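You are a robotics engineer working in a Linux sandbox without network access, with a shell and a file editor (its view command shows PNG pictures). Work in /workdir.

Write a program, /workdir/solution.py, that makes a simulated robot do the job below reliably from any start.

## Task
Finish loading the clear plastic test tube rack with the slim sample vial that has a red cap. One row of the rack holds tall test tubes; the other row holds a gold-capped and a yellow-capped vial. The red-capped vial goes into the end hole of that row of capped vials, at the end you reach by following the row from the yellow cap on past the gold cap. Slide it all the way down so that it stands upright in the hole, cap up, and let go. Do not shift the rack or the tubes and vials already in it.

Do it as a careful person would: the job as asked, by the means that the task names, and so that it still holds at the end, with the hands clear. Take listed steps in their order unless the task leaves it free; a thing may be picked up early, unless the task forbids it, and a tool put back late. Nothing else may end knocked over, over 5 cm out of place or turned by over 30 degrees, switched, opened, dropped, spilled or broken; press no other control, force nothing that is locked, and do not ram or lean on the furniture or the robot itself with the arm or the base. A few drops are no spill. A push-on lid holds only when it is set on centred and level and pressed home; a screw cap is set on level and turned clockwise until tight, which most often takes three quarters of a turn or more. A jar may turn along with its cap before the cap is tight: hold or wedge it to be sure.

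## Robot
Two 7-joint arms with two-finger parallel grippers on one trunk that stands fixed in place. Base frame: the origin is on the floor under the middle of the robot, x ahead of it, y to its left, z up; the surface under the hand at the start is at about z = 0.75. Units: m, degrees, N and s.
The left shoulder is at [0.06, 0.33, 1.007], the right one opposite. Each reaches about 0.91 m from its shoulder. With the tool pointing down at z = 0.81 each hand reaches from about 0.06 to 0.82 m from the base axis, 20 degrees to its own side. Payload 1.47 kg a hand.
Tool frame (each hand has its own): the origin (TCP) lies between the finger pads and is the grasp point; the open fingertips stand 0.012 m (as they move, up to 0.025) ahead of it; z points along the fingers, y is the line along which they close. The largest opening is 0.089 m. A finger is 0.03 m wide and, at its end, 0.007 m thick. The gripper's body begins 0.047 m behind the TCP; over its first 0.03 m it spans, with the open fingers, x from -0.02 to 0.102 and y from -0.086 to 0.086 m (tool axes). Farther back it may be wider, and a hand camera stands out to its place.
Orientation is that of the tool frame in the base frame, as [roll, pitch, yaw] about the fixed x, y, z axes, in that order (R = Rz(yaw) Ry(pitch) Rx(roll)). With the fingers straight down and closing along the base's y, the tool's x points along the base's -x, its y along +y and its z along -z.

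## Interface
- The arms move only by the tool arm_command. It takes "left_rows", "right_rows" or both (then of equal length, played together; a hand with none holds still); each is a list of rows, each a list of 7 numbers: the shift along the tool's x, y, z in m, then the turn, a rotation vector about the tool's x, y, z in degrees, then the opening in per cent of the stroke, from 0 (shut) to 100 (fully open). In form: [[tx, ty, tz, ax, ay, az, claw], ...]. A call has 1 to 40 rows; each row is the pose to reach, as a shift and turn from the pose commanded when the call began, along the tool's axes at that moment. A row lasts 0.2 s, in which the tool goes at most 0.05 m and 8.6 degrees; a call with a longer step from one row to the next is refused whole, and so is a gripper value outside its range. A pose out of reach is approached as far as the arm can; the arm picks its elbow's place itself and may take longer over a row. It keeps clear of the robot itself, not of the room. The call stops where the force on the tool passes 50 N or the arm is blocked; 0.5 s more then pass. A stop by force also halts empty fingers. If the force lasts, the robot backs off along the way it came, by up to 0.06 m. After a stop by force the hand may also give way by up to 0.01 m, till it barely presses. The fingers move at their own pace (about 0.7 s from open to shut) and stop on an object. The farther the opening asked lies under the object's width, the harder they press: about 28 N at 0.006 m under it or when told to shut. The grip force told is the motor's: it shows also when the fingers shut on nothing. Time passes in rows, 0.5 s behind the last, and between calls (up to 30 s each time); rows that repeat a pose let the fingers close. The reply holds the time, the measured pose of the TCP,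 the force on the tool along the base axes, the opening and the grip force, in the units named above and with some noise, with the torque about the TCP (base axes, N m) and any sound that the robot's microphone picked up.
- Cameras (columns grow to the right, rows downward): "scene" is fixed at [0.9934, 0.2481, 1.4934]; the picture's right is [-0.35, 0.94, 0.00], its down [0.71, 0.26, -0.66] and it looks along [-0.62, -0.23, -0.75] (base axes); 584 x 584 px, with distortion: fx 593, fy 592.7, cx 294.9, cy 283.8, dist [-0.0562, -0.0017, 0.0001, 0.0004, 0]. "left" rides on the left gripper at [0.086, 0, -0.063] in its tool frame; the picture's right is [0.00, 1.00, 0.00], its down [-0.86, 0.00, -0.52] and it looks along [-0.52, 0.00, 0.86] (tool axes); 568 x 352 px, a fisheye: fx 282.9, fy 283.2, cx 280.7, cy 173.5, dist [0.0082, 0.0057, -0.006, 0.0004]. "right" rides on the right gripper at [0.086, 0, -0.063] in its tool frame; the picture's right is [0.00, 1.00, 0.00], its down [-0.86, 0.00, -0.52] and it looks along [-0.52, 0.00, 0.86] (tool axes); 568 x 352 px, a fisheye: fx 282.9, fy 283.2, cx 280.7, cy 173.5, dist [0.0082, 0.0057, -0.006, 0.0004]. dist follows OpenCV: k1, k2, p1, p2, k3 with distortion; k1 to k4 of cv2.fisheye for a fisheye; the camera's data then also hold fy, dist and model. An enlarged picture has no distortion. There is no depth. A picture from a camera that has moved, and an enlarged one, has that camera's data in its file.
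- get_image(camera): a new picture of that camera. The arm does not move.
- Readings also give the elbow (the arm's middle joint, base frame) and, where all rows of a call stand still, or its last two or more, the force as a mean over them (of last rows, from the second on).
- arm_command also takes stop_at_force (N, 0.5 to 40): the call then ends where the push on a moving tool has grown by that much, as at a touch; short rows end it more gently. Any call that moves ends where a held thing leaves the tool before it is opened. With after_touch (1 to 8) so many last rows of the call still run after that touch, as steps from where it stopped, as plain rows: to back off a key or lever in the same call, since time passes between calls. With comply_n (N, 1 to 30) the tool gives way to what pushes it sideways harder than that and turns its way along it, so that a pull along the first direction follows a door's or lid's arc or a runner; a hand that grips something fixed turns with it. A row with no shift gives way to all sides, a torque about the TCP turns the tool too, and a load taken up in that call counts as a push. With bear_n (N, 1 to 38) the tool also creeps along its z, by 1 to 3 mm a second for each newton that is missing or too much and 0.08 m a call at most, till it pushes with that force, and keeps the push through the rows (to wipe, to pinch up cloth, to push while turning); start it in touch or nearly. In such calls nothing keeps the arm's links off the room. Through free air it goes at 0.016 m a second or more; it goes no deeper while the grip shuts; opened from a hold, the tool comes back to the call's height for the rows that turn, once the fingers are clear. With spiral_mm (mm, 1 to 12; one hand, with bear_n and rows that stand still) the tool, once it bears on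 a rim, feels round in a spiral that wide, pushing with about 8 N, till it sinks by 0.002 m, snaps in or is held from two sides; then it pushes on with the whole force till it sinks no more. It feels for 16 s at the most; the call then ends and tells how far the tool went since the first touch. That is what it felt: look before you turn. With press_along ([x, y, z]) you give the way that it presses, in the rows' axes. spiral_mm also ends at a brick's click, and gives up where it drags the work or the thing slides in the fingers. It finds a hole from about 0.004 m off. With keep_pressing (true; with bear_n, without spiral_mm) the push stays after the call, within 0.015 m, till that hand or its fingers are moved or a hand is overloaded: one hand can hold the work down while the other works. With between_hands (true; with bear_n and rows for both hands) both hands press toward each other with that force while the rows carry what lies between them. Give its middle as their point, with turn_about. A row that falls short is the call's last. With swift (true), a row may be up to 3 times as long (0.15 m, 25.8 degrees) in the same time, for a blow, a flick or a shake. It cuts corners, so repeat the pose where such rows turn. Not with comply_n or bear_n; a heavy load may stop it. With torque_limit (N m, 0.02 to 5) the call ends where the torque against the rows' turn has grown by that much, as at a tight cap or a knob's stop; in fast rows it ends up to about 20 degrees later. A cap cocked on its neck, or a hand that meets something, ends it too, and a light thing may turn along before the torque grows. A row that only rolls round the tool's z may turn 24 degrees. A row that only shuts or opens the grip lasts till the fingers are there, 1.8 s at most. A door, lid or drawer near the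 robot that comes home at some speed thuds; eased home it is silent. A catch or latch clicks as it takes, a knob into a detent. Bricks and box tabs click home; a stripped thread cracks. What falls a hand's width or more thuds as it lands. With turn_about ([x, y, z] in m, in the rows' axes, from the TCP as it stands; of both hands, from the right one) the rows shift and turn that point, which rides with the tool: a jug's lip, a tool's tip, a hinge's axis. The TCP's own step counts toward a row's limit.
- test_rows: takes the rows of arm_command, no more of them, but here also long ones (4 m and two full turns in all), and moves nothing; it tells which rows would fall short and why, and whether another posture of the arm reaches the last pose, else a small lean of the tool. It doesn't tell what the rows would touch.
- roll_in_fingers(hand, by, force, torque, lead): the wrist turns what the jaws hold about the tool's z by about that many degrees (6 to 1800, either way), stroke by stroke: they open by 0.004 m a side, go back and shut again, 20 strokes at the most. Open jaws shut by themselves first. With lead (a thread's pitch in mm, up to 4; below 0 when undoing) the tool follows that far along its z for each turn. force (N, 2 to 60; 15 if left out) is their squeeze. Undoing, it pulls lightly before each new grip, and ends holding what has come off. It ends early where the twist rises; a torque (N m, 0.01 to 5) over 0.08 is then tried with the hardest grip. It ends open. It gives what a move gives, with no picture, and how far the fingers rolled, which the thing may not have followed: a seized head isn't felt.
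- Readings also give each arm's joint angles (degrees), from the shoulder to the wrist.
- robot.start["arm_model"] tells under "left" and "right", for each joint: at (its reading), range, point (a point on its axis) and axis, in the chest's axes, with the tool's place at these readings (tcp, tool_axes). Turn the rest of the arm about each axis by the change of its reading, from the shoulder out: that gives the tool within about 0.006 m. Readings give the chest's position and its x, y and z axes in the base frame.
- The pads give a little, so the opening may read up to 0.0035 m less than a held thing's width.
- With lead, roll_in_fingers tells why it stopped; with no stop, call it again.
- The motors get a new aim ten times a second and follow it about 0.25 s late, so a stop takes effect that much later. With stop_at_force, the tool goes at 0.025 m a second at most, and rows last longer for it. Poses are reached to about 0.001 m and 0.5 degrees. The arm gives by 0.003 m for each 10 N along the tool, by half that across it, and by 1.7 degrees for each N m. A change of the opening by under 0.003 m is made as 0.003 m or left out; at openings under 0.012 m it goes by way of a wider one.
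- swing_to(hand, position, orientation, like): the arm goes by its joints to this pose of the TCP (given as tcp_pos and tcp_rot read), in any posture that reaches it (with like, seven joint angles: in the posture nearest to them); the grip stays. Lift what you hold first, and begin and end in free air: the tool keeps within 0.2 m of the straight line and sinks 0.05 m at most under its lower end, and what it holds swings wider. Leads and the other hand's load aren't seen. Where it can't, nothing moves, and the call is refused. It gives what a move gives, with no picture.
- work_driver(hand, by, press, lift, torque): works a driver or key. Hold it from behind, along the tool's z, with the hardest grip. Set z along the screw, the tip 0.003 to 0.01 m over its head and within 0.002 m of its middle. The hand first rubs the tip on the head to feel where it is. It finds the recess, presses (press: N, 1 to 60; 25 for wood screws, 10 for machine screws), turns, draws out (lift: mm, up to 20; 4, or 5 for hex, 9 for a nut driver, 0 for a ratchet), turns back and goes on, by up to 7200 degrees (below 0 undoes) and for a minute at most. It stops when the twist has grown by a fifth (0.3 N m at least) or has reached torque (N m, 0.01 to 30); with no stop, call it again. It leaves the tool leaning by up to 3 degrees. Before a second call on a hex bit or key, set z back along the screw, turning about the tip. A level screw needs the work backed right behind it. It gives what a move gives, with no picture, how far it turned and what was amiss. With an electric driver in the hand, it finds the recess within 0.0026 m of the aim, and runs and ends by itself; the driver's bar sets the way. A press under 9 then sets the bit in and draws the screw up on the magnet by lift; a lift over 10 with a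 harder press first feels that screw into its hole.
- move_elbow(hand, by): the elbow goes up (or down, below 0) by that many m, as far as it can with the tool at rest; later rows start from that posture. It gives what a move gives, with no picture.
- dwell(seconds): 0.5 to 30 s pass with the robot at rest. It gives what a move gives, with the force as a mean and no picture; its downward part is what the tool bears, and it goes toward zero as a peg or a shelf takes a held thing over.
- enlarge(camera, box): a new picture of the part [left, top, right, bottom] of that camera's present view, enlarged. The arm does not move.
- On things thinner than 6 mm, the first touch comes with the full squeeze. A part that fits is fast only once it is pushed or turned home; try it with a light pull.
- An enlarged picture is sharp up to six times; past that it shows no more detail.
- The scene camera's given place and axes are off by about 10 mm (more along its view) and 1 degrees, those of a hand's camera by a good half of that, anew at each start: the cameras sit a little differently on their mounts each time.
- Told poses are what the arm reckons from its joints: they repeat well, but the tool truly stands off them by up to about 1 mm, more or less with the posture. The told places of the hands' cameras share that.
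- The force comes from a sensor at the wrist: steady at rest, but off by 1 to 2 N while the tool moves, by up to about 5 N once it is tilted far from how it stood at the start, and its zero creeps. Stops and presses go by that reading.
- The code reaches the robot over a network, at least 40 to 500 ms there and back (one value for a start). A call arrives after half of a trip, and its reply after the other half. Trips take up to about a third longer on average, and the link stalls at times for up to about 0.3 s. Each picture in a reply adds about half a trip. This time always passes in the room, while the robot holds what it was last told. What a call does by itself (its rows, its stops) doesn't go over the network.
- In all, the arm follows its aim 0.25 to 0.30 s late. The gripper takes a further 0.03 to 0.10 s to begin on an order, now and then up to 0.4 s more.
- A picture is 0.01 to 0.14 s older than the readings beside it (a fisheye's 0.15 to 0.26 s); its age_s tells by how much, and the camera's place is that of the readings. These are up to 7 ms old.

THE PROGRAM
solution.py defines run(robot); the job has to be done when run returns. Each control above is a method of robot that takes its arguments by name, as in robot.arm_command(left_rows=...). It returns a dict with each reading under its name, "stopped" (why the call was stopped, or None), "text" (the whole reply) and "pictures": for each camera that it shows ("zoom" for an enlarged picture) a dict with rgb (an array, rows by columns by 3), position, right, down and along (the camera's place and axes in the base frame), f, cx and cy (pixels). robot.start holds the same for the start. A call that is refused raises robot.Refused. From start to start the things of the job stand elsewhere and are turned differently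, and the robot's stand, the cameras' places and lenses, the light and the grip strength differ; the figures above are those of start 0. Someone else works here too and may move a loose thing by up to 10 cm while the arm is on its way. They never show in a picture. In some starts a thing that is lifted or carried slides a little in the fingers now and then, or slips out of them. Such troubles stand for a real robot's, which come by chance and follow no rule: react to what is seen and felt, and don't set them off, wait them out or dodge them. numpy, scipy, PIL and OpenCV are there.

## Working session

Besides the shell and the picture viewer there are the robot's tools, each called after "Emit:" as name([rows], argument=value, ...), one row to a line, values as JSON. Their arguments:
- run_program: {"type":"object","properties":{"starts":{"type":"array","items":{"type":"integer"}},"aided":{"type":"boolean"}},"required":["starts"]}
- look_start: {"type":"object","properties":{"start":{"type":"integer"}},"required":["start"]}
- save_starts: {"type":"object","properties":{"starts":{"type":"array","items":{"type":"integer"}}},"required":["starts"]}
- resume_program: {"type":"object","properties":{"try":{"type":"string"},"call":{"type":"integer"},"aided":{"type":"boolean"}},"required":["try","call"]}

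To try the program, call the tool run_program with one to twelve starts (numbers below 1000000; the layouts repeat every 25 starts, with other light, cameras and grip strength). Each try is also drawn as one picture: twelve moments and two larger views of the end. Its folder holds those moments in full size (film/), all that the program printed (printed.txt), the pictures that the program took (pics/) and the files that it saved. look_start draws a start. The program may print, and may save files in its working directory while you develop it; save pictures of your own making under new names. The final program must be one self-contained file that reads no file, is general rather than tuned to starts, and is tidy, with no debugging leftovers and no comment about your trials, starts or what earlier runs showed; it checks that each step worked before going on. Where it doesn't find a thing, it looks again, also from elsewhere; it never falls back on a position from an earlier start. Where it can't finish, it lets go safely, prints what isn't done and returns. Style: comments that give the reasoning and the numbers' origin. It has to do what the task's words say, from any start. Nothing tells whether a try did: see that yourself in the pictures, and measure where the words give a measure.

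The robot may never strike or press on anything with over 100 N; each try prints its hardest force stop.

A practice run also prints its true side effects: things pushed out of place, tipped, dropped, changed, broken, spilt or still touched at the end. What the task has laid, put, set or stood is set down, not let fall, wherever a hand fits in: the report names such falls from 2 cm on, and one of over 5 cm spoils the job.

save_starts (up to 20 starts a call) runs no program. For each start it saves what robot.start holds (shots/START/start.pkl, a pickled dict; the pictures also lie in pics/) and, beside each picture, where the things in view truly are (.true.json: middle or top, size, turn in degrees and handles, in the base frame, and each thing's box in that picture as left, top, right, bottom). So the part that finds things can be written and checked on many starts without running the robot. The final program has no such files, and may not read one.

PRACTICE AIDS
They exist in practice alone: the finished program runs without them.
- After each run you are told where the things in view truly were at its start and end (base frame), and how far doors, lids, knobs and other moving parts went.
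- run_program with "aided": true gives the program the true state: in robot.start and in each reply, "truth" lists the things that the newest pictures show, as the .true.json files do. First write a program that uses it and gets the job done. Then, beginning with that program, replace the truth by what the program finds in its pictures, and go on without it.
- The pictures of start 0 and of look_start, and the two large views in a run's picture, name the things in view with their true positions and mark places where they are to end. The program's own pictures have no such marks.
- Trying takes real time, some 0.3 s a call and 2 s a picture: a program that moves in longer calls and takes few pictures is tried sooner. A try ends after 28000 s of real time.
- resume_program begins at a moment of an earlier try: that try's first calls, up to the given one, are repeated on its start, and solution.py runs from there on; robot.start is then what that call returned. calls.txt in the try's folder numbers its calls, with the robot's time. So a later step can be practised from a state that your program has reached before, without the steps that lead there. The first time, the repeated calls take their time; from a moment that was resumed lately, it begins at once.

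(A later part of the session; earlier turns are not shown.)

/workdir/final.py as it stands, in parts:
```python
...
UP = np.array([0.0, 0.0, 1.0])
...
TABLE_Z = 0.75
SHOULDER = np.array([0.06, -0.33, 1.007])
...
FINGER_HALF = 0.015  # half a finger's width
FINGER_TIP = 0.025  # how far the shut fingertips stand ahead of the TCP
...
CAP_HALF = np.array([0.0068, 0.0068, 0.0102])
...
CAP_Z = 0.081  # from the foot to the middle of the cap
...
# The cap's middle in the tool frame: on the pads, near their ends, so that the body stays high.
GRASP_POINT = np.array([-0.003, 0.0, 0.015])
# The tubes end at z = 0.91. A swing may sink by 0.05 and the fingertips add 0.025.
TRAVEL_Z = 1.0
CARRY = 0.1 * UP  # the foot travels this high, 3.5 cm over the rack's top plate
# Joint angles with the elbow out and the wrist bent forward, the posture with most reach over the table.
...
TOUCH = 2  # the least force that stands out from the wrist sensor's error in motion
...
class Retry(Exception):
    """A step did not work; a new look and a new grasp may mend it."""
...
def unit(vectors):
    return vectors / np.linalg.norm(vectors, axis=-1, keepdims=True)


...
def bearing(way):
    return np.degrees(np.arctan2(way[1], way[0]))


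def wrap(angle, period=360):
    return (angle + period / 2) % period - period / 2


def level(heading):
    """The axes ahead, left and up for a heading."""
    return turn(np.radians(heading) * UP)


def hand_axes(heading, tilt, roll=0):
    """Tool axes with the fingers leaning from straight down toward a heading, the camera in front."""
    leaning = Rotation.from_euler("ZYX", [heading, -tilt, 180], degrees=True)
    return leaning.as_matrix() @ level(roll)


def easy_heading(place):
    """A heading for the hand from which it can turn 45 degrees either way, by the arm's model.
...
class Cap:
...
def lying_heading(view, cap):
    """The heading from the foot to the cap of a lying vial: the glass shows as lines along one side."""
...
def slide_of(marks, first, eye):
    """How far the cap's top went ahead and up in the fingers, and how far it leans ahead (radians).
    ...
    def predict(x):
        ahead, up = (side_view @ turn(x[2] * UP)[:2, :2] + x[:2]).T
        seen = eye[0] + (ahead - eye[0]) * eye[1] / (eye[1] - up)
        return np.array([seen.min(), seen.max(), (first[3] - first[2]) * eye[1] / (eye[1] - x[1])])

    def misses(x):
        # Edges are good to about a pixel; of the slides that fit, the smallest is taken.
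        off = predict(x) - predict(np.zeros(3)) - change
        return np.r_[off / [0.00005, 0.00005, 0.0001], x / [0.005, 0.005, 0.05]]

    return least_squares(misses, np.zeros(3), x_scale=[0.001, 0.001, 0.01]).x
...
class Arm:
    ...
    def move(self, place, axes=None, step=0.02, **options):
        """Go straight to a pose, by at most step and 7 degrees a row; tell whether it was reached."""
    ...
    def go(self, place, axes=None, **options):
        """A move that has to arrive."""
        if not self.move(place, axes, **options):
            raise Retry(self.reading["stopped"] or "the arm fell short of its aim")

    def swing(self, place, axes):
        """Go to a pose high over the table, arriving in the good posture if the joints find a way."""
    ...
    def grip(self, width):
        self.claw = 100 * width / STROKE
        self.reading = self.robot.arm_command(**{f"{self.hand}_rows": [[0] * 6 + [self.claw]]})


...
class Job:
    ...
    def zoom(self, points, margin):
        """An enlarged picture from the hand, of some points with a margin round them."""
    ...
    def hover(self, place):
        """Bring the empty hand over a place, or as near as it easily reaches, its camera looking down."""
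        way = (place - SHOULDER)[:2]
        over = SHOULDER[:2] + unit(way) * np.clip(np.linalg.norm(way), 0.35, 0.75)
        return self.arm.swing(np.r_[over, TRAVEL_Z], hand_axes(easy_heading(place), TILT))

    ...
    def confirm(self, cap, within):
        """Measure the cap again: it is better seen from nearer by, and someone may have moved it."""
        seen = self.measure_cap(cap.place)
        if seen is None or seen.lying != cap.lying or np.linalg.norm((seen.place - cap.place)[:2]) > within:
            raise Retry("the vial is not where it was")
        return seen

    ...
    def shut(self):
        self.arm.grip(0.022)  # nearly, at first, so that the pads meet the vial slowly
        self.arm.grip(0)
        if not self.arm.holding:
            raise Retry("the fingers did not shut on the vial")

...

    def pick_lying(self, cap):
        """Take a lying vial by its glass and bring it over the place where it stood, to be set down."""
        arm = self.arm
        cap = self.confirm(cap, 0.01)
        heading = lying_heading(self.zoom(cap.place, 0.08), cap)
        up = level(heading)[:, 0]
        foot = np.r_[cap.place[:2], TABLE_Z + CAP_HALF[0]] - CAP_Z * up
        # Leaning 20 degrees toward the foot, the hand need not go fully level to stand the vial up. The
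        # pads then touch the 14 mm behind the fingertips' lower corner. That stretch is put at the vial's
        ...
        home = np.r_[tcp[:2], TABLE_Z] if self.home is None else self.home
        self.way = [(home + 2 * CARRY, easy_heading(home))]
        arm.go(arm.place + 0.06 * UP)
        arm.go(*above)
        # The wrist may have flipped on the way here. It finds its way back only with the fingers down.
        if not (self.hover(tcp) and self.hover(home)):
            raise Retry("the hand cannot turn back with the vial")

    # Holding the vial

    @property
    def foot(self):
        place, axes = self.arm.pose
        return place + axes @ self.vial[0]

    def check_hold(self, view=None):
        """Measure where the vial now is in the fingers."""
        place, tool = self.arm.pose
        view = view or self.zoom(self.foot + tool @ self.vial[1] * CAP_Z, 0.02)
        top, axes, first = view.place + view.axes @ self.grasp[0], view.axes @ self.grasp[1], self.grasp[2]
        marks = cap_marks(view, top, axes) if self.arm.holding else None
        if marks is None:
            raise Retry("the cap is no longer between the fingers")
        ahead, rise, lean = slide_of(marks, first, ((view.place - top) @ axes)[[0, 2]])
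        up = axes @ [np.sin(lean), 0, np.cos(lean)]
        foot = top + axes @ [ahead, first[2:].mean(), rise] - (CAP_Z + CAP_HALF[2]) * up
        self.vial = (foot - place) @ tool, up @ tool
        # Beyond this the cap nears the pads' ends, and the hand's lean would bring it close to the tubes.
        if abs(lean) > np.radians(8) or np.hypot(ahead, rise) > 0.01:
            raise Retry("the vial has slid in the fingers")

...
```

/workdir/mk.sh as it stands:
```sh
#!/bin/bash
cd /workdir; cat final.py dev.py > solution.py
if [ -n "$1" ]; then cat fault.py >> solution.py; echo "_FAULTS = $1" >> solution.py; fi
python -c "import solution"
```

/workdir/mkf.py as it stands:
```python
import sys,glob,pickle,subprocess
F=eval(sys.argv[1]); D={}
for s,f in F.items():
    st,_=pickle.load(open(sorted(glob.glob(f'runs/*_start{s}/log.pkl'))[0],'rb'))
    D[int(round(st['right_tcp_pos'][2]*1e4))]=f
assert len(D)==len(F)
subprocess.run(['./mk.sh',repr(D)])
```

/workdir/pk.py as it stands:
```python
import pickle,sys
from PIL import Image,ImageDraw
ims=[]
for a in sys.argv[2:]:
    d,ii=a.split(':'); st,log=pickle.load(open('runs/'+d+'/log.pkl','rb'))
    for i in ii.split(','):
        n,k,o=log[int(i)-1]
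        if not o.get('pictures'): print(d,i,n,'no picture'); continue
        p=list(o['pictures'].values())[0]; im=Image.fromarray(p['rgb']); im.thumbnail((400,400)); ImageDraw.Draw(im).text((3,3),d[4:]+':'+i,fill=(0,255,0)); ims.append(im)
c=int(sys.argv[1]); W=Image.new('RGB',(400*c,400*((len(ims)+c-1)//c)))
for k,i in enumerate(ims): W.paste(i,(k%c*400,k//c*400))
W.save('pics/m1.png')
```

Emit:
run_program(starts=[31003,41004,51005,61006,71008,81009], aided=true)

```text
start 31003: the program ran to its end; ended at 69 s after 45 calls; force stops 0; side effects: none; picture: runs/018_start31003/film.png
truly, at the start (base frame, m): red-capped sample vial middle [0.375, -0.02, 0.789], turned -46.0 degrees; front left rack hole top [0.724, 0.04, 0.757], turned 86.0 degrees; square sample cap middle [0.375, -0.02, 0.831], turned -46.0 degrees; test tube middle [0.703, 0.167, 0.832], turned 90.0 degrees; test tube middle [0.702, 0.142, 0.832], turned 90.0 degrees; test tube middle [0.7, 0.117, 0.832], turned 90.0 degrees; toner cap middle [0.701, -0.264, 0.918], turned 178.0 degrees; test tube middle [0.698, 0.092, 0.832], turned 90.0 degrees; square sample cap middle [0.731, 0.14, 0.842], turned 86.0 degrees; test tube middle [0.696, 0.067, 0.832], turned 90.0 degrees; large storage basket middle [0.576, 0.482, 0.83], turned 89.0 degrees; white wiping cloth middle [0.575, 0.42, 0.754], its own corners [[0.638, 0.364, 0.754], [0.62, 0.492, 0.754], [0.511, 0.477, 0.754], [0.529, 0.348, 0.755]], 100% lying open; wide sample cap middle [0.727, 0.09, 0.82], turned 90.0 degrees; sample cap middle [0.55, 0.52, 0.818], turned 90.0 degrees; yellow-capped sample vial middle [0.731, 0.14, 0.798], turned 86.0 degrees; test tube rack middle [0.713, 0.104, 0.786],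 turned 86.0 degrees
truly, at the end (base frame, m): red-capped sample vial middle [0.724, 0.041, 0.796], turned 45.0 degrees; front left rack hole top [0.724, 0.04, 0.757], turned 86.0 degrees; square sample cap middle [0.724, 0.041, 0.838], turned 45.0 degrees; test tube middle [0.696, 0.067, 0.832], turned 90.0 degrees; dropper cap middle [0.747, 0.0, 0.806], turned 125.0 degrees; test tube middle [0.698, 0.092, 0.832], turned 90.0 degrees; dropper cap middle [0.766, 0.035, 0.804], turned 120.0 degrees; wide sample cap middle [0.727, 0.09, 0.82], turned 90.0 degrees; test tube middle [0.7, 0.117, 0.832], turned 90.0 degrees; square sample cap middle [0.731, 0.14, 0.842], turned 86.0 degrees; test tube middle [0.702, 0.142, 0.832], turned 90.0 degrees; test tube middle [0.703, 0.167, 0.832], turned 90.0 degrees; dropper bottle middle [0.747, 0.0, 0.785], turned 125.0 degrees; gold-capped sample vial middle [0.727, 0.09, 0.787], turned 90.0 degrees; dropper bottle middle [0.766, 0.035, 0.783], turned 120.0 degrees; test tube rack middle [0.713, 0.104, 0.786], turned 86.0 degrees
FAULT ('slide', 0.002, 0.003, 4)
Done: the red-capped vial stands in the end hole, and the rack is where it was.

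start 41004: the program ran to its end; ended at 106 s after 67 calls; force stops 0; side effects: none; picture: runs/018_start41004/film.png
truly, at the start (base frame, m): red-capped sample vial middle [0.388, 0.031, 0.789], turned -49.0 degrees; front left rack hole top [0.724, 0.09, 0.757], turned 86.0 degrees; square sample cap middle [0.388, 0.031, 0.831], turned -49.0 degrees; toner cap middle [0.701, -0.214, 0.918], turned 178.0 degrees; toner bottle middle [0.701, -0.214, 0.835], turned 178.0 degrees; flacon cap middle [0.679, -0.129, 0.764], turned 93.0 degrees; sample cap middle [0.733, -0.189, 0.815], turned 90.0 degrees; sample cap middle [0.742, -0.211, 0.814], turned 90.0 degrees; flacon cap middle [0.683, -0.021, 0.764], turned 84.0 degrees; white-capped sample tube middle [0.733, -0.189, 0.781], turned 90.0 degrees; wide sample cap middle [0.758, -0.21, 0.813], turned 90.0 degrees; yellow-capped sample tube middle [0.742, -0.211, 0.781], turned 90.0 degrees; green perfume flacon middle [0.731, -0.126, 0.764], turned 93.0 degrees; test tube middle [0.703, 0.217, 0.832], turned 90.0 degrees; test tube middle [0.702, 0.192, 0.832], turned 90.0 degrees; test tube middle [0.7, 0.167, 0.832], turned 90.0 degrees
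truly, at the end (base frame, m): red-capped sample vial middle [0.723, 0.09, 0.796], turned 45.0 degrees; front left rack hole top [0.724, 0.09, 0.757], turned 86.0 degrees; square sample cap middle [0.723, 0.09, 0.838], turned 45.0 degrees; test tube middle [0.696, 0.117, 0.832], turned 90.0 degrees; dropper cap middle [0.746, 0.05, 0.806], turned 125.0 degrees; test tube middle [0.698, 0.142, 0.832], turned 90.0 degrees; dropper cap middle [0.766, 0.085, 0.804], turned 120.0 degrees; wide sample cap middle [0.727, 0.14, 0.82], turned 90.0 degrees; test tube middle [0.7, 0.167, 0.832], turned 90.0 degrees; square sample cap middle [0.731, 0.19, 0.842], turned 86.0 degrees; test tube middle [0.702, 0.192, 0.832], turned 90.0 degrees; test tube middle [0.703, 0.217, 0.832], turned 90.0 degrees; dropper bottle middle [0.746, 0.05, 0.785], turned 125.0 degrees; gold-capped sample vial middle [0.727, 0.14, 0.787], turned 90.0 degrees; dropper bottle middle [0.766, 0.085, 0.783], turned 120.0 degrees; test tube rack middle [0.713, 0.154, 0.786], turned 86.0 degrees
FAULT ('slide', 0, 0, 12)
Beginning again: the vial has slid in the fingers.
Done: the red-capped vial stands in the end hole, and the rack is where it was.

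start 51005: the program ran to its end; ended at 108 s after 66 calls; force stops 0; side effects: none; picture: runs/018_start51005/film.png
truly, at the start (base frame, m): red-capped sample vial middle [0.572, -0.046, 0.789], turned 45.0 degrees; front left rack hole top [0.774, -0.01, 0.757], turned 86.0 degrees; square sample cap middle [0.572, -0.046, 0.831], turned 45.0 degrees; toner cap middle [0.751, -0.314, 0.918], turned 178.0 degrees; test tube middle [0.753, 0.117, 0.832], turned 90.0 degrees; test tube middle [0.752, 0.092, 0.832], turned 90.0 degrees; test tube middle [0.75, 0.067, 0.832], turned 90.0 degrees; large storage basket middle [0.626, 0.432, 0.83], turned 89.0 degrees; test tube middle [0.748, 0.042, 0.832], turned 90.0 degrees; white wiping cloth middle [0.625, 0.37, 0.754], its own corners [[0.688, 0.314, 0.754], [0.67, 0.442, 0.754], [0.561, 0.427, 0.754], [0.579, 0.298, 0.755]], 100% lying open; test tube middle [0.746, 0.017, 0.832], turned 90.0 degrees; square sample cap middle [0.781, 0.09, 0.842], turned 86.0 degrees; sample cap middle [0.6, 0.47, 0.818], turned 90.0 degrees; toner bottle middle [0.751, -0.314, 0.835], turned 178.0 degrees; flacon cap middle [0.729, -0.229, 0.764], turned 93.0 degrees; flacon cap middle [0.733, -0.121, 0.764], turned 84.0 degrees
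truly, at the end (base frame, m): red-capped sample vial middle [0.773, -0.01, 0.796], turned 135.0 degrees; front left rack hole top [0.774, -0.01, 0.757], turned 86.0 degrees; square sample cap middle [0.773, -0.01, 0.838], turned 135.0 degrees; test tube middle [0.746, 0.017, 0.832], turned 90.0 degrees; dropper cap middle [0.797, -0.05, 0.806], turned 125.0 degrees; test tube middle [0.748, 0.042, 0.832], turned 90.0 degrees; dropper cap middle [0.816, -0.015, 0.804], turned 120.0 degrees; wide sample cap middle [0.777, 0.04, 0.82], turned 90.0 degrees; test tube middle [0.75, 0.067, 0.832], turned 90.0 degrees; square sample cap middle [0.781, 0.09, 0.842], turned 86.0 degrees; test tube middle [0.752, 0.092, 0.832], turned 90.0 degrees; test tube middle [0.753, 0.117, 0.832], turned 90.0 degrees; dropper bottle middle [0.797, -0.05, 0.785], turned 125.0 degrees; gold-capped sample vial middle [0.777, 0.04, 0.787], turned 90.0 degrees; dropper bottle middle [0.816, -0.015, 0.783], turned 120.0 degrees; test tube rack middle [0.763, 0.054, 0.786], turned 86.0 degrees
FAULT ('move', 0.09, 0.03)
Beginning again: (moved).
Done: the red-capped vial stands in the end hole, and the rack is where it was.

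start 61006: the program ran to its end; ended at 71 s after 50 calls; force stops 0; side effects: none; picture: runs/018_start61006/film.png
truly, at the start (base frame, m): red-capped sample vial middle [0.392, 0.038, 0.789], turned 149.0 degrees; front left rack hole top [0.724, 0.09, 0.757], turned 86.0 degrees; square sample cap middle [0.392, 0.038, 0.831], turned 149.0 degrees; toner cap middle [0.701, -0.214, 0.918], turned 178.0 degrees; toner bottle middle [0.701, -0.214, 0.835], turned 178.0 degrees; flacon cap middle [0.679, -0.129, 0.764], turned 93.0 degrees; sample cap middle [0.733, -0.189, 0.815], turned 90.0 degrees; sample cap middle [0.742, -0.211, 0.814], turned 90.0 degrees; flacon cap middle [0.683, -0.021, 0.764], turned 84.0 degrees; wide sample cap middle [0.758, -0.21, 0.813], turned 90.0 degrees; test tube middle [0.703, 0.217, 0.832], turned 90.0 degrees; test tube middle [0.702, 0.192, 0.832], turned 90.0 degrees; white-capped sample tube middle [0.733, -0.189, 0.781], turned 90.0 degrees; test tube middle [0.7, 0.167, 0.832], turned 90.0 degrees; large storage basket middle [0.576, 0.532, 0.83], turned 89.0 degrees; test tube middle [0.698, 0.142, 0.832], turned 90.0 degrees
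truly, at the end (base frame, m): red-capped sample vial middle [0.724, 0.091, 0.796], turned -135.0 degrees; front left rack hole top [0.724, 0.09, 0.757], turned 86.0 degrees; square sample cap middle [0.724, 0.091, 0.838], turned -135.0 degrees; test tube middle [0.696, 0.117, 0.832], turned 90.0 degrees; dropper cap middle [0.746, 0.05, 0.806], turned 125.0 degrees; test tube middle [0.698, 0.142, 0.832], turned 90.0 degrees; dropper cap middle [0.766, 0.085, 0.804], turned 120.0 degrees; wide sample cap middle [0.727, 0.14, 0.82], turned 90.0 degrees; test tube middle [0.7, 0.167, 0.832], turned 90.0 degrees; square sample cap middle [0.731, 0.19, 0.842], turned 86.0 degrees; test tube middle [0.702, 0.192, 0.832], turned 90.0 degrees; test tube middle [0.703, 0.217, 0.832], turned 90.0 degrees; dropper bottle middle [0.746, 0.05, 0.785], turned 125.0 degrees; gold-capped sample vial middle [0.727, 0.14, 0.787], turned 90.0 degrees; dropper bottle middle [0.766, 0.085, 0.783], turned 120.0 degrees; test tube rack middle [0.713, 0.154, 0.786], turned 86.0 degrees
FAULT ('blind',)
Done: the red-capped vial stands in the end hole, and the rack is where it was.

start 71008: the program ran to its end; ended at 121 s after 78 calls; force stops 0; side effects: none; picture: runs/018_start71008/film.png
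truly, at the start (base frame, m): red-capped sample vial middle [0.449, -0.041, 0.789], turned -85.0 degrees; front left rack hole top [0.724, 0.04, 0.757], turned 86.0 degrees; square sample cap middle [0.449, -0.041, 0.831], turned -85.0 degrees; toner cap middle [0.701, -0.264, 0.918], turned 178.0 degrees; toner bottle middle [0.701, -0.264, 0.835], turned 178.0 degrees; flacon cap middle [0.679, -0.179, 0.764], turned 93.0 degrees; flacon cap middle [0.683, -0.071, 0.764], turned 84.0 degrees; sample cap middle [0.733, -0.239, 0.815], turned 90.0 degrees; test tube middle [0.696, 0.067, 0.832], turned 90.0 degrees; sample cap middle [0.742, -0.261, 0.814], turned 90.0 degrees; dropper cap middle [0.747, 0.0, 0.806], turned 125.0 degrees; white-capped sample tube middle [0.733, -0.239, 0.781], turned 90.0 degrees; test tube middle [0.698, 0.092, 0.832], turned 90.0 degrees; wide sample cap middle [0.758, -0.26, 0.813], turned 90.0 degrees; green perfume flacon middle [0.731, -0.176, 0.764], turned 93.0 degrees; black perfume flacon middle [0.736, -0.077, 0.764], turned 84.0 degrees
truly, at the end (base frame, m): red-capped sample vial middle [0.724, 0.041, 0.796], turned 45.0 degrees; front left rack hole top [0.724, 0.04, 0.757], turned 86.0 degrees; square sample cap middle [0.724, 0.041, 0.838], turned 45.0 degrees; test tube middle [0.696, 0.067, 0.832], turned 90.0 degrees; dropper cap middle [0.747, 0.0, 0.806], turned 125.0 degrees; test tube middle [0.698, 0.092, 0.832], turned 90.0 degrees; dropper cap middle [0.766, 0.035, 0.804], turned 120.0 degrees; wide sample cap middle [0.727, 0.09, 0.82], turned 90.0 degrees; test tube middle [0.7, 0.117, 0.832], turned 90.0 degrees; square sample cap middle [0.731, 0.14, 0.842], turned 86.0 degrees; test tube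 middle [0.702, 0.142, 0.832], turned 90.0 degrees; test tube middle [0.703, 0.167, 0.832], turned 90.0 degrees; dropper bottle middle [0.747, 0.0, 0.785], turned 125.0 degrees; gold-capped sample vial middle [0.727, 0.09, 0.787], turned 90.0 degrees; dropper bottle middle [0.766, 0.035, 0.783], turned 120.0 degrees; test tube rack middle [0.713, 0.104, 0.786], turned 86.0 degrees
FAULT ('rack', 0.03, 0.02, 0)
Beginning again: the rack is not where it was.
Done: the red-capped vial stands in the end hole, and the rack is where it was.

start 81009: the program ran to its end; ended at 66 s after 49 calls; force stops 0; side effects: none; picture: runs/018_start81009/film.png
truly, at the start (base frame, m): red-capped sample vial middle [0.521, -0.092, 0.789], turned -160.0 degrees; front left rack hole top [0.724, -0.01, 0.757], turned 86.0 degrees; square sample cap middle [0.521, -0.092, 0.831], turned -160.0 degrees; toner cap middle [0.701, -0.314, 0.918], turned 178.0 degrees; toner bottle middle [0.701, -0.314, 0.835], turned 178.0 degrees; flacon cap middle [0.679, -0.229, 0.764], turned 93.0 degrees; sample cap middle [0.733, -0.289, 0.815], turned 90.0 degrees; flacon cap middle [0.683, -0.121, 0.764], turned 84.0 degrees; sample cap middle [0.742, -0.311, 0.814], turned 90.0 degrees; test tube middle [0.703, 0.117, 0.832], turned 90.0 degrees; test tube middle [0.702, 0.092, 0.832], turned 90.0 degrees; white-capped sample tube middle [0.733, -0.289, 0.781], turned 90.0 degrees; test tube middle [0.7, 0.067, 0.832], turned 90.0 degrees; wide sample cap middle [0.758, -0.31, 0.813], turned 90.0 degrees; test tube middle [0.698, 0.042, 0.832], turned 90.0 degrees; test tube middle [0.696, 0.017, 0.832], turned 90.0 degrees
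truly, at the end (base frame, m): red-capped sample vial middle [0.723, -0.009, 0.796], turned -45.0 degrees; front left rack hole top [0.724, -0.01, 0.757], turned 86.0 degrees; square sample cap middle [0.723, -0.009, 0.838], turned -45.0 degrees; test tube middle [0.696, 0.017, 0.832], turned 90.0 degrees; dropper cap middle [0.747, -0.05, 0.806], turned 125.0 degrees; test tube middle [0.698, 0.042, 0.832], turned 90.0 degrees; wide sample cap middle [0.727, 0.04, 0.82], turned 90.0 degrees; dropper cap middle [0.766, -0.015, 0.804], turned 120.0 degrees; test tube middle [0.7, 0.067, 0.832], turned 90.0 degrees; square sample cap middle [0.731, 0.09, 0.842], turned 86.0 degrees; test tube middle [0.702, 0.092, 0.832], turned 90.0 degrees; test tube middle [0.703, 0.117, 0.832], turned 90.0 degrees; dropper bottle middle [0.747, -0.05, 0.785], turned 125.0 degrees; gold-capped sample vial middle [0.727, 0.04, 0.787], turned 90.0 degrees; dropper bottle middle [0.766, -0.015, 0.783], turned 120.0 degrees; test tube rack middle [0.713, 0.054, 0.786], turned 86.0 degrees
FAULT ('miss', 0.005, 2)
Done: the red-capped vial stands in the end hole, and the rack is where it was.
```

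```bash
cd /workdir && for s in 31003 41004 81009; do echo == $s; grep "^slide_of\|^lower\|stopped" runs/018_start$s/notes.txt | cut -c1-130; done; echo; grep -v "^cap_marks\|^slide_of" runs/018_start81009/notes.txt | sed -n 26,42p | cut -c1-130
```

```text
== 31003
slide_of 23 [0. 0. 0.]
slide_of 28 [-1.11 -3.3   3.85]
slide_of 31 [-1.14 -3.29  3.88]
slide_of 36 [-1.12 -3.26  3.94]
  #39 arm_c 62.200 [0.7193, 0.0378, 0.8548] [-15  66  60  82 -72  29  18] [-0.5, -0.8, 0.6] 0.013 stopped in row 10 (right hand): 
lower 39 [-0.42  0.51 -0.62]
slide_of 40 [-1.12 -3.25  3.92]
== 41004
slide_of 23 [0. 0. 0.]
slide_of 28 [ 1.98 -0.51  8.53]
  #31 arm_c 55.500 [0.3814, 0.0379, 0.8443] [ 58  27   9 108 -44  74 139] [0.4, -0.4, 0.8] 0.013 stopped in row 10 (right hand): t
lower 31 [-0.2   0.08 -0.71]
slide_of 48 [0. 0. 0.]
slide_of 50 [0. 0. 0.]
slide_of 53 [0. 0. 0.]
slide_of 58 [0. 0. 0.]
  #61 arm_c 99.100 [0.7192, 0.0867, 0.8516] [ 11  54  28  75 -25  22  -2] [-0.2, 0.5, 0.6] 0.013 stopped in row 11 (right hand): t
lower 61 [ 0.08  0.2  -0.85]
slide_of 62 [0. 0. 0.]
== 81009
slide_of 23 [0. 0. 0.]
slide_of 25 [0. 0. 0.]
slide_of 28 [0. 0. 0.]
slide_of 33 [0. 0. 0.]
  #35 arm_c 50.800 [0.7166, -0.0091, 0.9113] [  3  38  26  91  -5  21 -22] [0.2, 0.3, 0.7] 0.014 stopped in row 3 (right hand): th
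lower 35 [ 0.4  -0.17 58.72]
slide_of 36 [0. 0. 0.]
slide_of 40 [0. 0. 0.]
  #43 arm_c 60.600 [0.7192, -0.0121, 0.8522] [  4  44  25  92  -6  15 -23] [0.2, 0.1, 0.9] 0.014 stopped in row 10 (right hand): t
lower 43 [-0.26  0.58 -0.23]
slide_of 44 [0. 0. 0.]

check_rack 32 [724.32  -9.33 757.86]
  #34 arm_c 49.600 [0.716, -0.0088, 0.9159] [  3  38  26  91  -4  22 -21] [0.1, -0.1, -0.4] 0.014  
  #35 arm_c 50.800 [0.7166, -0.0091, 0.9113] [  3  38  26  91  -5  21 -22] [0.2, 0.3, 0.7] 0.014 stopped in row 3 (right hand): th
lower 35 [ 0.4  -0.17 58.72]
  #37 arm_c 52.200 [0.7163, -0.0091, 0.9259] [  3  37  27  91  -4  23 -22] [0.2, 0.1, -0.5] 0.014  
  #38 arm_c 53.100 [0.7163, -0.0091, 0.926] [  3  37  27  90  -4  23 -22] [0.2, 0.1, -0.3] 0.014  
check_rack 39 [724.29  -9.21 757.65]
  #41 arm_c 54.900 [0.7195, -0.0126, 0.9158] [  2  38  27  90  -4  22 -22] [0.6, 0.0, -0.2] 0.014  
  #42 arm_c 58.000 [0.7189, -0.0123, 0.8584] [  4  43  25  92  -6  16 -23] [0.1, 0.1, -0.1] 0.014  
  #43 arm_c 60.600 [0.7192, -0.0121, 0.8522] [  4  44  25  92  -6  15 -23] [0.2, 0.1, 0.9] 0.014 stopped in row 10 (right hand): t
lower 43 [-0.26  0.58 -0.23]
  #45 arm_c 62.000 [0.7192, -0.0121, 0.8521] [  4  44  25  92  -6  15 -23] [0.3, 0.0, 0.0] 0.024  
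  #46 arm_c 64.300 [0.6987, -0.0331, 0.9224] [ -2  33  30  98  -2  20 -24] [0.0, 0.1, -0.2] 0.024  
  #47 arm_c 65.800 [0.6984, -0.0331, 1.0002] [ -3  27  31  93  -1  30 -24] [0.2, 0.1, -0.1] 0.024  
check_rack 48 [724.45  -9.6  757.48]
fit_cap 49 [723.87  -8.87 836.6 ] 44.367 False
seated 49 True [-0.58  0.73 -1.88]
```

```bash
cd /workdir && grep "^cap_marks" runs/018_start41004/notes.txt | head -4; grep "^cap_marks" runs/018_start31003/notes.txt | head -4; python pk.py 4 018_start41004:23,28 018_start31003:23,28
```

```text
cap_marks 23 [-6.58  9.71 -6.71  6.1 ]
cap_marks 23 [-6.58  9.71 -6.71  6.1 ]
cap_marks 28 [-4.78  9.01 -6.68  6.11]
cap_marks 48 [-6.6   9.75 -6.76  6.04]
cap_marks 23 [-6.57 10.56 -6.87  5.91]
cap_marks 23 [-6.57 10.56 -6.87  5.91]
cap_marks 28 [-6.71  9.13 -6.67  5.74]
cap_marks 31 [-6.75  9.09 -6.59  5.82]
```

View /workdir/pics/m1.png

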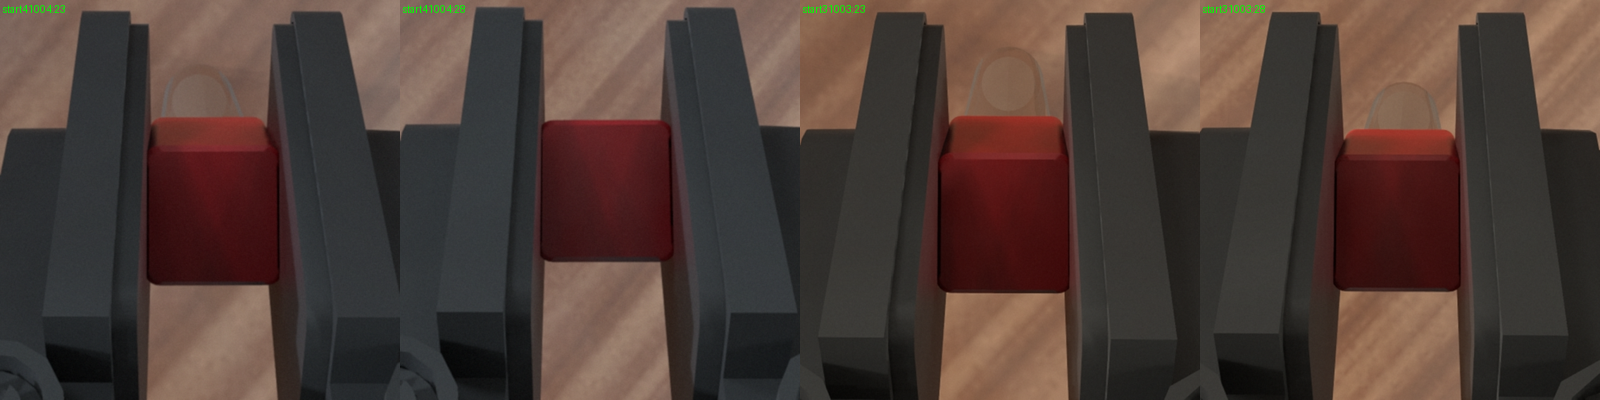

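```bash
cd /workdir && python - <<'E'
s=open('final.py').read()
def rep(a,b):
    global s
    assert s.count(a)==1,(s.count(a),a)
    s=s.replace(a,b)
rep('''        # Edges are good to about a pixel; of the slides that fit, the smallest is taken.
        off = predict(x) - predict(np.zeros(3)) - change
        return np.r_[off / [0.00005, 0.00005, 0.0001], x / [0.005, 0.005, 0.05]]
''','''        # Edges are good to about a pixel. From a lean of some 9 degrees on, the top hides the lower edge
        # and many slides fit; the one that is nearest to a turn about the cap's middle is taken.
        off = predict(x) - predict(np.zeros(3)) - change
        middle = x[0] - CAP_HALF[2] * np.sin(x[2])
        return np.r_[off / [0.00005, 0.00005, 0.0001], middle / 0.0015, x[1] / 0.005, x[2] / 0.5]
''')
rep('''        # Beyond this the cap nears the pads' ends, and the hand's lean would bring it close to the tubes.
        if abs(lean) > np.radians(8) or np.hypot(ahead, rise) > 0.01:''','''        # Beyond this the lean is no longer measured well, or the cap nears the pads' ends.
        if abs(lean) > np.radians(6) or np.hypot(ahead, rise) > 0.01:''')
open('final.py','w').write(s)
E
python - <<'E'
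import final as F, numpy as np
m=lambda *a: np.array(a)/1000
for a,b,eye in [(m(-6.58,9.71,-6.71,6.1),m(-4.78,9.01,-6.68,6.11),(.024,.105)),(m(-6.57,10.56,-6.87,5.91),m(-6.71,9.13,-6.67,5.74),(.03,.105)),(m(-6.57,10.56,-6.87,5.91),m(-6.57,10.70,-6.87,5.91),(.03,.105))]:
    print(F.slide_of(b,a,np.array(eye))*[1000,1000,57.3])
E
python mkf.py '{31003:("slide",-.002,.004,-4),41004:("slide",0,0,20),51005:("slide",0,0,-20),61006:("slide",0.001,.006,0)}'
```

```text
[ 1.81681876 -1.01862442  8.25970203]
[-0.94698447 -2.88835514  4.07821115]
[-0.03602018 -0.00572036 -0.62919592]
```

Emit:
run_program(starts=[31003,41004,51005,61006], aided=true)

```text
start 31003: the program ran to its end; ended at 68 s after 45 calls; force stops 0; side effects: none; picture: runs/019_start31003/film.png
truly, at the start (base frame, m): red-capped sample vial middle [0.375, -0.02, 0.789], turned -46.0 degrees; front left rack hole top [0.724, 0.04, 0.757], turned 86.0 degrees; square sample cap middle [0.375, -0.02, 0.831], turned -46.0 degrees; test tube middle [0.703, 0.167, 0.832], turned 90.0 degrees; test tube middle [0.702, 0.142, 0.832], turned 90.0 degrees; test tube middle [0.7, 0.117, 0.832], turned 90.0 degrees; toner cap middle [0.701, -0.264, 0.918], turned 178.0 degrees; test tube middle [0.698, 0.092, 0.832], turned 90.0 degrees; square sample cap middle [0.731, 0.14, 0.842], turned 86.0 degrees; test tube middle [0.696, 0.067, 0.832], turned 90.0 degrees; large storage basket middle [0.576, 0.482, 0.83], turned 89.0 degrees; white wiping cloth middle [0.575, 0.42, 0.754], its own corners [[0.638, 0.364, 0.754], [0.62, 0.492, 0.754], [0.511, 0.477, 0.754], [0.529, 0.348, 0.755]], 100% lying open; wide sample cap middle [0.727, 0.09, 0.82], turned 90.0 degrees; sample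 cap middle [0.55, 0.52, 0.818], turned 90.0 degrees; yellow-capped sample vial middle [0.731, 0.14, 0.798], turned 86.0 degrees; test tube rack middle [0.713, 0.104, 0.786], turned 86.0 degrees
truly, at the end (base frame, m): red-capped sample vial middle [0.723, 0.04, 0.796], turned 45.0 degrees; front left rack hole top [0.724, 0.04, 0.757], turned 86.0 degrees; square sample cap middle [0.723, 0.04, 0.838], turned 45.0 degrees; test tube middle [0.696, 0.067, 0.832], turned 90.0 degrees; dropper cap middle [0.747, 0.0, 0.806], turned 125.0 degrees; test tube middle [0.698, 0.092, 0.832], turned 90.0 degrees; dropper cap middle [0.766, 0.035, 0.804], turned 120.0 degrees; wide sample cap middle [0.727, 0.09, 0.82], turned 90.0 degrees; test tube middle [0.7, 0.117, 0.832], turned 90.0 degrees; square sample cap middle [0.731, 0.14, 0.842], turned 86.0 degrees; test tube middle [0.702, 0.142, 0.832], turned 90.0 degrees; test tube middle [0.703, 0.167, 0.832], turned 90.0 degrees; dropper bottle middle [0.747, 0.0, 0.785], turned 125.0 degrees; gold-capped sample vial middle [0.727, 0.09, 0.787], turned 90.0 degrees; dropper bottle middle [0.766, 0.035, 0.783], turned 120.0 degrees; test tube rack middle [0.713, 0.104, 0.786], turned 86.0 degrees
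FAULT ('slide', -0.002, 0.004, -4)
Done: the red-capped vial stands in the end hole, and the rack is where it was.

start 41004: the program ran to its end; ended at 155 s after 92 calls; force stops 0; side effects: none; picture: runs/019_start41004/film.png
truly, at the start (base frame, m): red-capped sample vial middle [0.388, 0.031, 0.789], turned -49.0 degrees; front left rack hole top [0.724, 0.09, 0.757], turned 86.0 degrees; square sample cap middle [0.388, 0.031, 0.831], turned -49.0 degrees; toner cap middle [0.701, -0.214, 0.918], turned 178.0 degrees; toner bottle middle [0.701, -0.214, 0.835], turned 178.0 degrees; flacon cap middle [0.679, -0.129, 0.764], turned 93.0 degrees; sample cap middle [0.733, -0.189, 0.815], turned 90.0 degrees; sample cap middle [0.742, -0.211, 0.814], turned 90.0 degrees; flacon cap middle [0.683, -0.021, 0.764], turned 84.0 degrees; white-capped sample tube middle [0.733, -0.189, 0.781], turned 90.0 degrees; wide sample cap middle [0.758, -0.21, 0.813], turned 90.0 degrees; yellow-capped sample tube middle [0.742, -0.211, 0.781], turned 90.0 degrees; green perfume flacon middle [0.731, -0.126, 0.764], turned 93.0 degrees; test tube middle [0.703, 0.217, 0.832], turned 90.0 degrees; test tube middle [0.702, 0.192, 0.832], turned 90.0 degrees; test tube middle [0.7, 0.167, 0.832], turned 90.0 degrees
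truly, at the end (base frame, m): red-capped sample vial middle [0.724, 0.09, 0.796], turned 135.0 degrees; front left rack hole top [0.724, 0.09, 0.757], turned 86.0 degrees; square sample cap middle [0.724, 0.09, 0.838], turned 135.0 degrees; test tube middle [0.696, 0.117, 0.832], turned 90.0 degrees; dropper cap middle [0.746, 0.05, 0.806], turned 125.0 degrees; test tube middle [0.698, 0.142, 0.832], turned 90.0 degrees; dropper cap middle [0.766, 0.085, 0.804], turned 120.0 degrees; wide sample cap middle [0.727, 0.14, 0.82], turned 90.0 degrees; test tube middle [0.7, 0.167, 0.832], turned 90.0 degrees; square sample cap middle [0.731, 0.19, 0.842], turned 86.0 degrees; test tube middle [0.702, 0.192, 0.832], turned 90.0 degrees; test tube middle [0.703, 0.217, 0.832], turned 90.0 degrees; dropper bottle middle [0.746, 0.05, 0.785], turned 125.0 degrees; gold-capped sample vial middle [0.727, 0.14, 0.787], turned 90.0 degrees; dropper bottle middle [0.766, 0.085, 0.783], turned 120.0 degrees; test tube rack middle [0.713, 0.154, 0.786], turned 86.0 degrees
FAULT ('slide', 0, 0, 20)
Beginning again: the vial has slid in the fingers.
Done: the red-capped vial stands in the end hole, and the rack is where it was.

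start 51005: the program ran to its end; ended at 107 s after 67 calls; force stops 0; side effects: none; picture: runs/019_start51005/film.png
truly, at the start (base frame, m): red-capped sample vial middle [0.572, -0.046, 0.789], turned 45.0 degrees; front left rack hole top [0.774, -0.01, 0.757], turned 86.0 degrees; square sample cap middle [0.572, -0.046, 0.831], turned 45.0 degrees; toner cap middle [0.751, -0.314, 0.918], turned 178.0 degrees; test tube middle [0.753, 0.117, 0.832], turned 90.0 degrees; test tube middle [0.752, 0.092, 0.832], turned 90.0 degrees; test tube middle [0.75, 0.067, 0.832], turned 90.0 degrees; large storage basket middle [0.626, 0.432, 0.83], turned 89.0 degrees; test tube middle [0.748, 0.042, 0.832], turned 90.0 degrees; white wiping cloth middle [0.625, 0.37, 0.754], its own corners [[0.688, 0.314, 0.754], [0.67, 0.442, 0.754], [0.561, 0.427, 0.754], [0.579, 0.298, 0.755]], 100% lying open; test tube middle [0.746, 0.017, 0.832], turned 90.0 degrees; square sample cap middle [0.781, 0.09, 0.842], turned 86.0 degrees; sample cap middle [0.6, 0.47, 0.818], turned 90.0 degrees; toner bottle middle [0.751, -0.314, 0.835], turned 178.0 degrees; flacon cap middle [0.729, -0.229, 0.764], turned 93.0 degrees; flacon cap middle [0.733, -0.121, 0.764], turned 84.0 degrees
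truly, at the end (base frame, m): red-capped sample vial middle [0.773, -0.01, 0.796], turned 135.0 degrees; front left rack hole top [0.774, -0.01, 0.757], turned 86.0 degrees; square sample cap middle [0.773, -0.01, 0.838], turned 135.0 degrees; test tube middle [0.746, 0.017, 0.832], turned 90.0 degrees; dropper cap middle [0.797, -0.05, 0.806], turned 125.0 degrees; test tube middle [0.748, 0.042, 0.832], turned 90.0 degrees; dropper cap middle [0.816, -0.015, 0.804], turned 120.0 degrees; wide sample cap middle [0.777, 0.04, 0.82], turned 90.0 degrees; test tube middle [0.75, 0.067, 0.832], turned 90.0 degrees; square sample cap middle [0.781, 0.09, 0.842], turned 86.0 degrees; test tube middle [0.752, 0.092, 0.832], turned 90.0 degrees; test tube middle [0.753, 0.117, 0.832], turned 90.0 degrees; dropper bottle middle [0.797, -0.05, 0.785], turned 125.0 degrees; gold-capped sample vial middle [0.777, 0.04, 0.787], turned 90.0 degrees; dropper bottle middle [0.816, -0.015, 0.783], turned 120.0 degrees; test tube rack middle [0.763, 0.054, 0.786], turned 86.0 degrees
FAULT ('slide', 0, 0, -20)
Beginning again: the vial has slid in the fingers.
Done: the red-capped vial stands in the end hole, and the rack is where it was.

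start 61006: the program ran to its end; ended at 65 s after 45 calls; force stops 0; side effects: none; picture: runs/019_start61006/film.png
truly, at the start (base frame, m): red-capped sample vial middle [0.392, 0.038, 0.789], turned 149.0 degrees; front left rack hole top [0.724, 0.09, 0.757], turned 86.0 degrees; square sample cap middle [0.392, 0.038, 0.831], turned 149.0 degrees; toner cap middle [0.701, -0.214, 0.918], turned 178.0 degrees; toner bottle middle [0.701, -0.214, 0.835], turned 178.0 degrees; flacon cap middle [0.679, -0.129, 0.764], turned 93.0 degrees; sample cap middle [0.733, -0.189, 0.815], turned 90.0 degrees; sample cap middle [0.742, -0.211, 0.814], turned 90.0 degrees; flacon cap middle [0.683, -0.021, 0.764], turned 84.0 degrees; wide sample cap middle [0.758, -0.21, 0.813], turned 90.0 degrees; test tube middle [0.703, 0.217, 0.832], turned 90.0 degrees; test tube middle [0.702, 0.192, 0.832], turned 90.0 degrees; white-capped sample tube middle [0.733, -0.189, 0.781], turned 90.0 degrees; test tube middle [0.7, 0.167, 0.832], turned 90.0 degrees; large storage basket middle [0.576, 0.532, 0.83], turned 89.0 degrees; test tube middle [0.698, 0.142, 0.832], turned 90.0 degrees
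truly, at the end (base frame, m): red-capped sample vial middle [0.723, 0.091, 0.796], turned -135.0 degrees; front left rack hole top [0.724, 0.09, 0.757], turned 86.0 degrees; square sample cap middle [0.723, 0.091, 0.838], turned -135.0 degrees; test tube middle [0.696, 0.117, 0.832], turned 90.0 degrees; dropper cap middle [0.746, 0.05, 0.806], turned 125.0 degrees; test tube middle [0.698, 0.142, 0.832], turned 90.0 degrees; dropper cap middle [0.766, 0.085, 0.804], turned 120.0 degrees; wide sample cap middle [0.727, 0.14, 0.82], turned 90.0 degrees; test tube middle [0.7, 0.167, 0.832], turned 90.0 degrees; square sample cap middle [0.731, 0.19, 0.842], turned 86.0 degrees; test tube middle [0.702, 0.192, 0.832], turned 90.0 degrees; test tube middle [0.703, 0.217, 0.832], turned 90.0 degrees; dropper bottle middle [0.746, 0.05, 0.785], turned 125.0 degrees; gold-capped sample vial middle [0.727, 0.14, 0.787], turned 90.0 degrees; dropper bottle middle [0.766, 0.085, 0.783], turned 120.0 degrees; test tube rack middle [0.713, 0.154, 0.786], turned 86.0 degrees
FAULT ('slide', 0.001, 0.006, 0)
Done: the red-capped vial stands in the end hole, and the rack is where it was.
```

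```bash
cd /workdir && for s in 31003 41004 51005 61006; do echo == $s; grep "^slide_of\|^lower\|^fit_cap.*True" runs/019_start$s/notes.txt | cut -c1-130 | grep -v "\[0. 0. 0.\]"; done; grep -m3 cap_marks runs/019_start41004/notes.txt; python pk.py 4 019_start41004:23,28 019_start51005:23,28
```

```text
== 31003
slide_of 28 [ 1.9  -4.14 -3.8 ]
slide_of 31 [ 1.92 -4.04 -3.63]
slide_of 36 [ 1.95 -3.93 -3.58]
lower 39 [-0.04 -0.13 -0.13]
slide_of 40 [ 1.89 -4.2  -3.72]
== 41004
slide_of 28 [ 2.94 -1.77  8.15]
lower 31 [ 0.03  0.52 -2.3 ]
fit_cap 38 [415.86 -26.79 754.38] 120.182 True
fit_cap 40 [415.38 -26.15 758.85] 119.241 True
lower 56 [ 0.29  0.47 -0.42]
lower 86 [-0.24  0.12 -0.35]
== 51005
slide_of 28 [ -2.48  -0.48 -19.6 ]
lower 31 [-0.16  0.4   0.28]
lower 61 [ 0.22 -0.49 -0.25]
== 61006
slide_of 28 [-0.82 -4.91  0.21]
slide_of 31 [-0.77 -4.68  0.43]
slide_of 36 [-0.74 -4.61  0.53]
lower 39 [-0.46 -0.2   0.75]
slide_of 40 [-0.79 -4.89  0.43]
cap_marks 23 [-6.41  9.87 -6.03  6.74]
cap_marks 23 [-6.41  9.87 -6.03  6.74]
cap_marks 28 [-3.29 10.23 -5.96  6.74]
```

View /workdir/pics/m1.png

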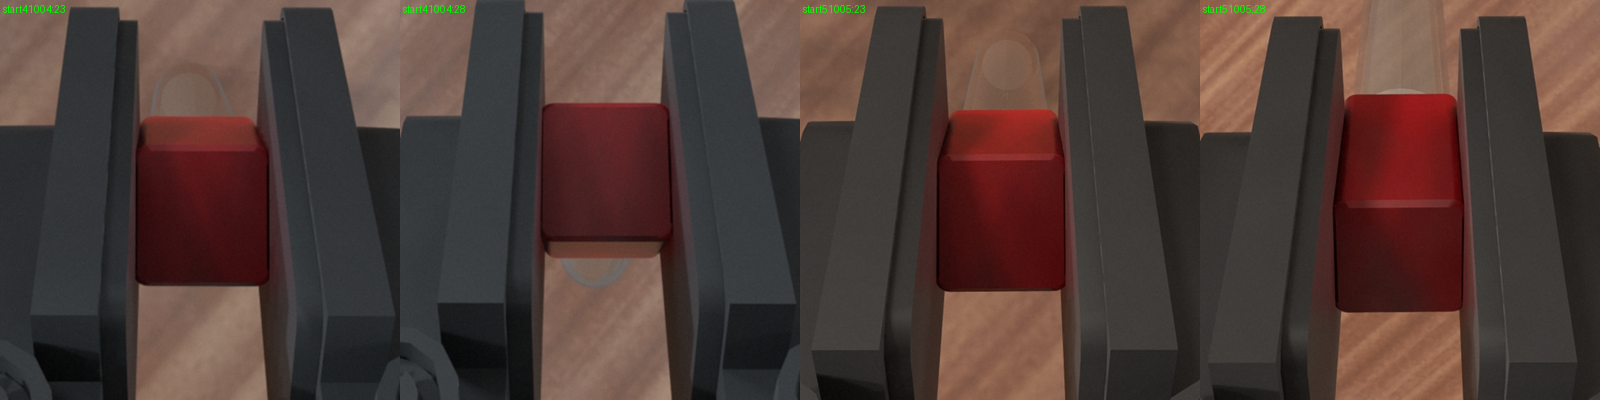

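```bash
cd /workdir && python - <<'E'
s=open('final.py').read()
def rep(a,b):
    global s
    assert s.count(a)==1,(s.count(a),a)
    s=s.replace(a,b)
rep('''        # Edges are good to about a pixel. From a lean of some 9 degrees on, the top hides the lower edge
        # and many slides fit; the one that is nearest to a turn about the cap's middle is taken.
        off = predict(x) - predict(np.zeros(3)) - change
        middle = x[0] - CAP_HALF[2] * np.sin(x[2])
        return np.r_[off / [0.00005, 0.00005, 0.0001], middle / 0.0015, x[1] / 0.005, x[2] / 0.5]

    return least_squares(misses, np.zeros(3), x_scale=[0.001, 0.001, 0.01]).x
''','''        # Edges are good to about a pixel; of the slides that fit, the smallest is taken.
        off = predict(x) - predict(np.zeros(3)) - change
        return np.r_[off / [0.00005, 0.00005, 0.0001], x / [0.005, 0.005, 0.05]]

    slide = least_squares(misses, np.zeros(3), x_scale=[0.001, 0.001, 0.01]).x
    if slide[2] > MOST_LEAN:  # the lower edge may be hidden; take it as a turn about the cap's middle
        slide[2] = max(slide[2], np.arctan(slide[0] / CAP_HALF[2]))
    return slide
''')
rep("if abs(lean) > np.radians(6) or","if abs(lean) > MOST_LEAN or")
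rep('''GRASP_POINT = np.array([-0.003, 0.0, 0.015])
''','''GRASP_POINT = np.array([-0.003, 0.0, 0.015])
# The held cap's lower edge, which tells its lean, hides behind its top from a lean of 9 +- 3 degrees on.
MOST_LEAN = np.radians(6)
''')
open('final.py','w').write(s)
E
python - <<'E'
import final as F, numpy as np
m=lambda *a: np.array(a)/1000
for a,b,eye in [(m(-6.58,9.71,-6.71,6.1),m(-4.78,9.01,-6.68,6.11),(.024,.105)),(m(-6.41,9.87,-6.03,6.74),m(-3.29,10.23,-5.96,6.74),(.024,.105)),(m(-6.57,10.56,-6.87,5.91),m(-6.71,9.13,-6.67,5.74),(.03,.105)),(m(-6.57,10.56,-6.87,5.91),m(-6.57,10.70,-6.87,5.91),(.03,.105))]:
    print(F.slide_of(b,a,np.array(eye))*[1000,1000,57.3])
E
```

```text
[ 1.83837036 -0.92048684 10.21762277]
[ 2.71639065 -2.52313898 14.91358546]
[-1.0735686  -3.20912632  3.87488705]
[-0.02133963  0.02989958 -0.60093045]
```

```bash
cd /workdir && python - <<'E'
s=open('final.py').read()
a=s.index("    def pick_lying(self, cap):"); b=s.index("    # Holding the vial")
s=s[:a]+'''    def take_lying(self, middle, heading, tilt):
        """Shut on the lying vial at its middle, where its weight does not turn it in the fingers.

        Returns the pose over it by which the hand came.
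        """
        arm, axes = self.arm, hand_axes(heading, tilt)
        # The leaning pads touch the glass along the 14 mm next to the fingertips' lower corner.
        tcp = middle - axes @ [-np.sign(tilt) * (FINGER_HALF - 0.007), 0, FINGER_TIP]
        # High up, the arm reaches farther with the fingers leaning away from the shoulder.
        outward = np.cos(np.radians(heading - bearing(middle - SHOULDER)))
        above = np.r_[tcp[:2], TRAVEL_Z + 0.02], hand_axes(heading, 25 * outward)
        arm.grip(0.03)
        if not arm.swing(*above):
            raise Retry("the hand cannot turn to the lying vial")
        arm.go(tcp + 0.15 * UP, axes)
        # Feel for the table, then back off by what the fingertips advance as they shut.
        arm.go(tcp + 0.007 * UP, stop_at_force=4)
        arm.move(tcp - 0.01 * UP, step=0.001, stop_at_force=TOUCH)
        if arm.place[2] > tcp[2] + 0.002:
            raise Retry("something is in the way of the fingers")
        arm.go(arm.place + 0.0025 * UP)
        self.shut()
        return above

    def pick_lying(self, cap):
        """Take a lying vial so that it can be stood up; if it is too far out, lay it down nearer by."""
        arm = self.arm
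        cap = self.confirm(cap, 0.01)
        heading = lying_heading(self.zoom(cap.place, 0.08), cap)
        up = level(heading)[:, 0]
        foot = np.r_[cap.place[:2], TABLE_Z + CAP_HALF[0]] - CAP_Z * up
        middle = foot + (CAP_Z + CAP_HALF[2]) / 2 * up
        way, easy = (middle - SHOULDER)[:2], easy_heading(middle)
        if np.linalg.norm(way) > 0.58:  # by the arm's model, the hand can lean every way only up to here
            self.take_lying(middle, easy + wrap(heading - easy, 180), 20)
            self.last_seen = near = np.r_[SHOULDER[:2] + 0.5 * unit(way), arm.place[2]]
            arm.move(arm.place + CARRY)
            arm.move(near + CARRY, hand_axes(easy_heading(near), 20))
            arm.move(np.r_[arm.place[:2], near[2]], stop_at_force=4)
            return
        # Leaning 20 degrees toward the foot, the hand need not go fully level to stand the vial up.
        above = self.take_lying(middle, heading, -20)
        self.vial = (foot - arm.place) @ arm.axes, up @ arm.axes
        home = np.r_[middle[:2], TABLE_Z] if self.home is None else self.home
        self.way = [(home + 2 * CARRY, easy_heading(home))]
        arm.go(arm.place + CARRY)
        arm.go(*above)
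        # The wrist may have flipped on the way here. It finds its way back only with the fingers down.
        if not (self.hover(middle) and self.hover(home)):
            raise Retry("the hand cannot turn back with the vial")

'''+s[b:]
open('final.py','w').write(s)
E
python mkf.py '{205:("drop",0.2,0),51005:("drop",0.6,180),151017:("drop",0.3,90),81009:("drop",0.6,270),91011:("drop",0.8,150),131013:("drop",0.5,30)}'
```

```text
(no output)
```

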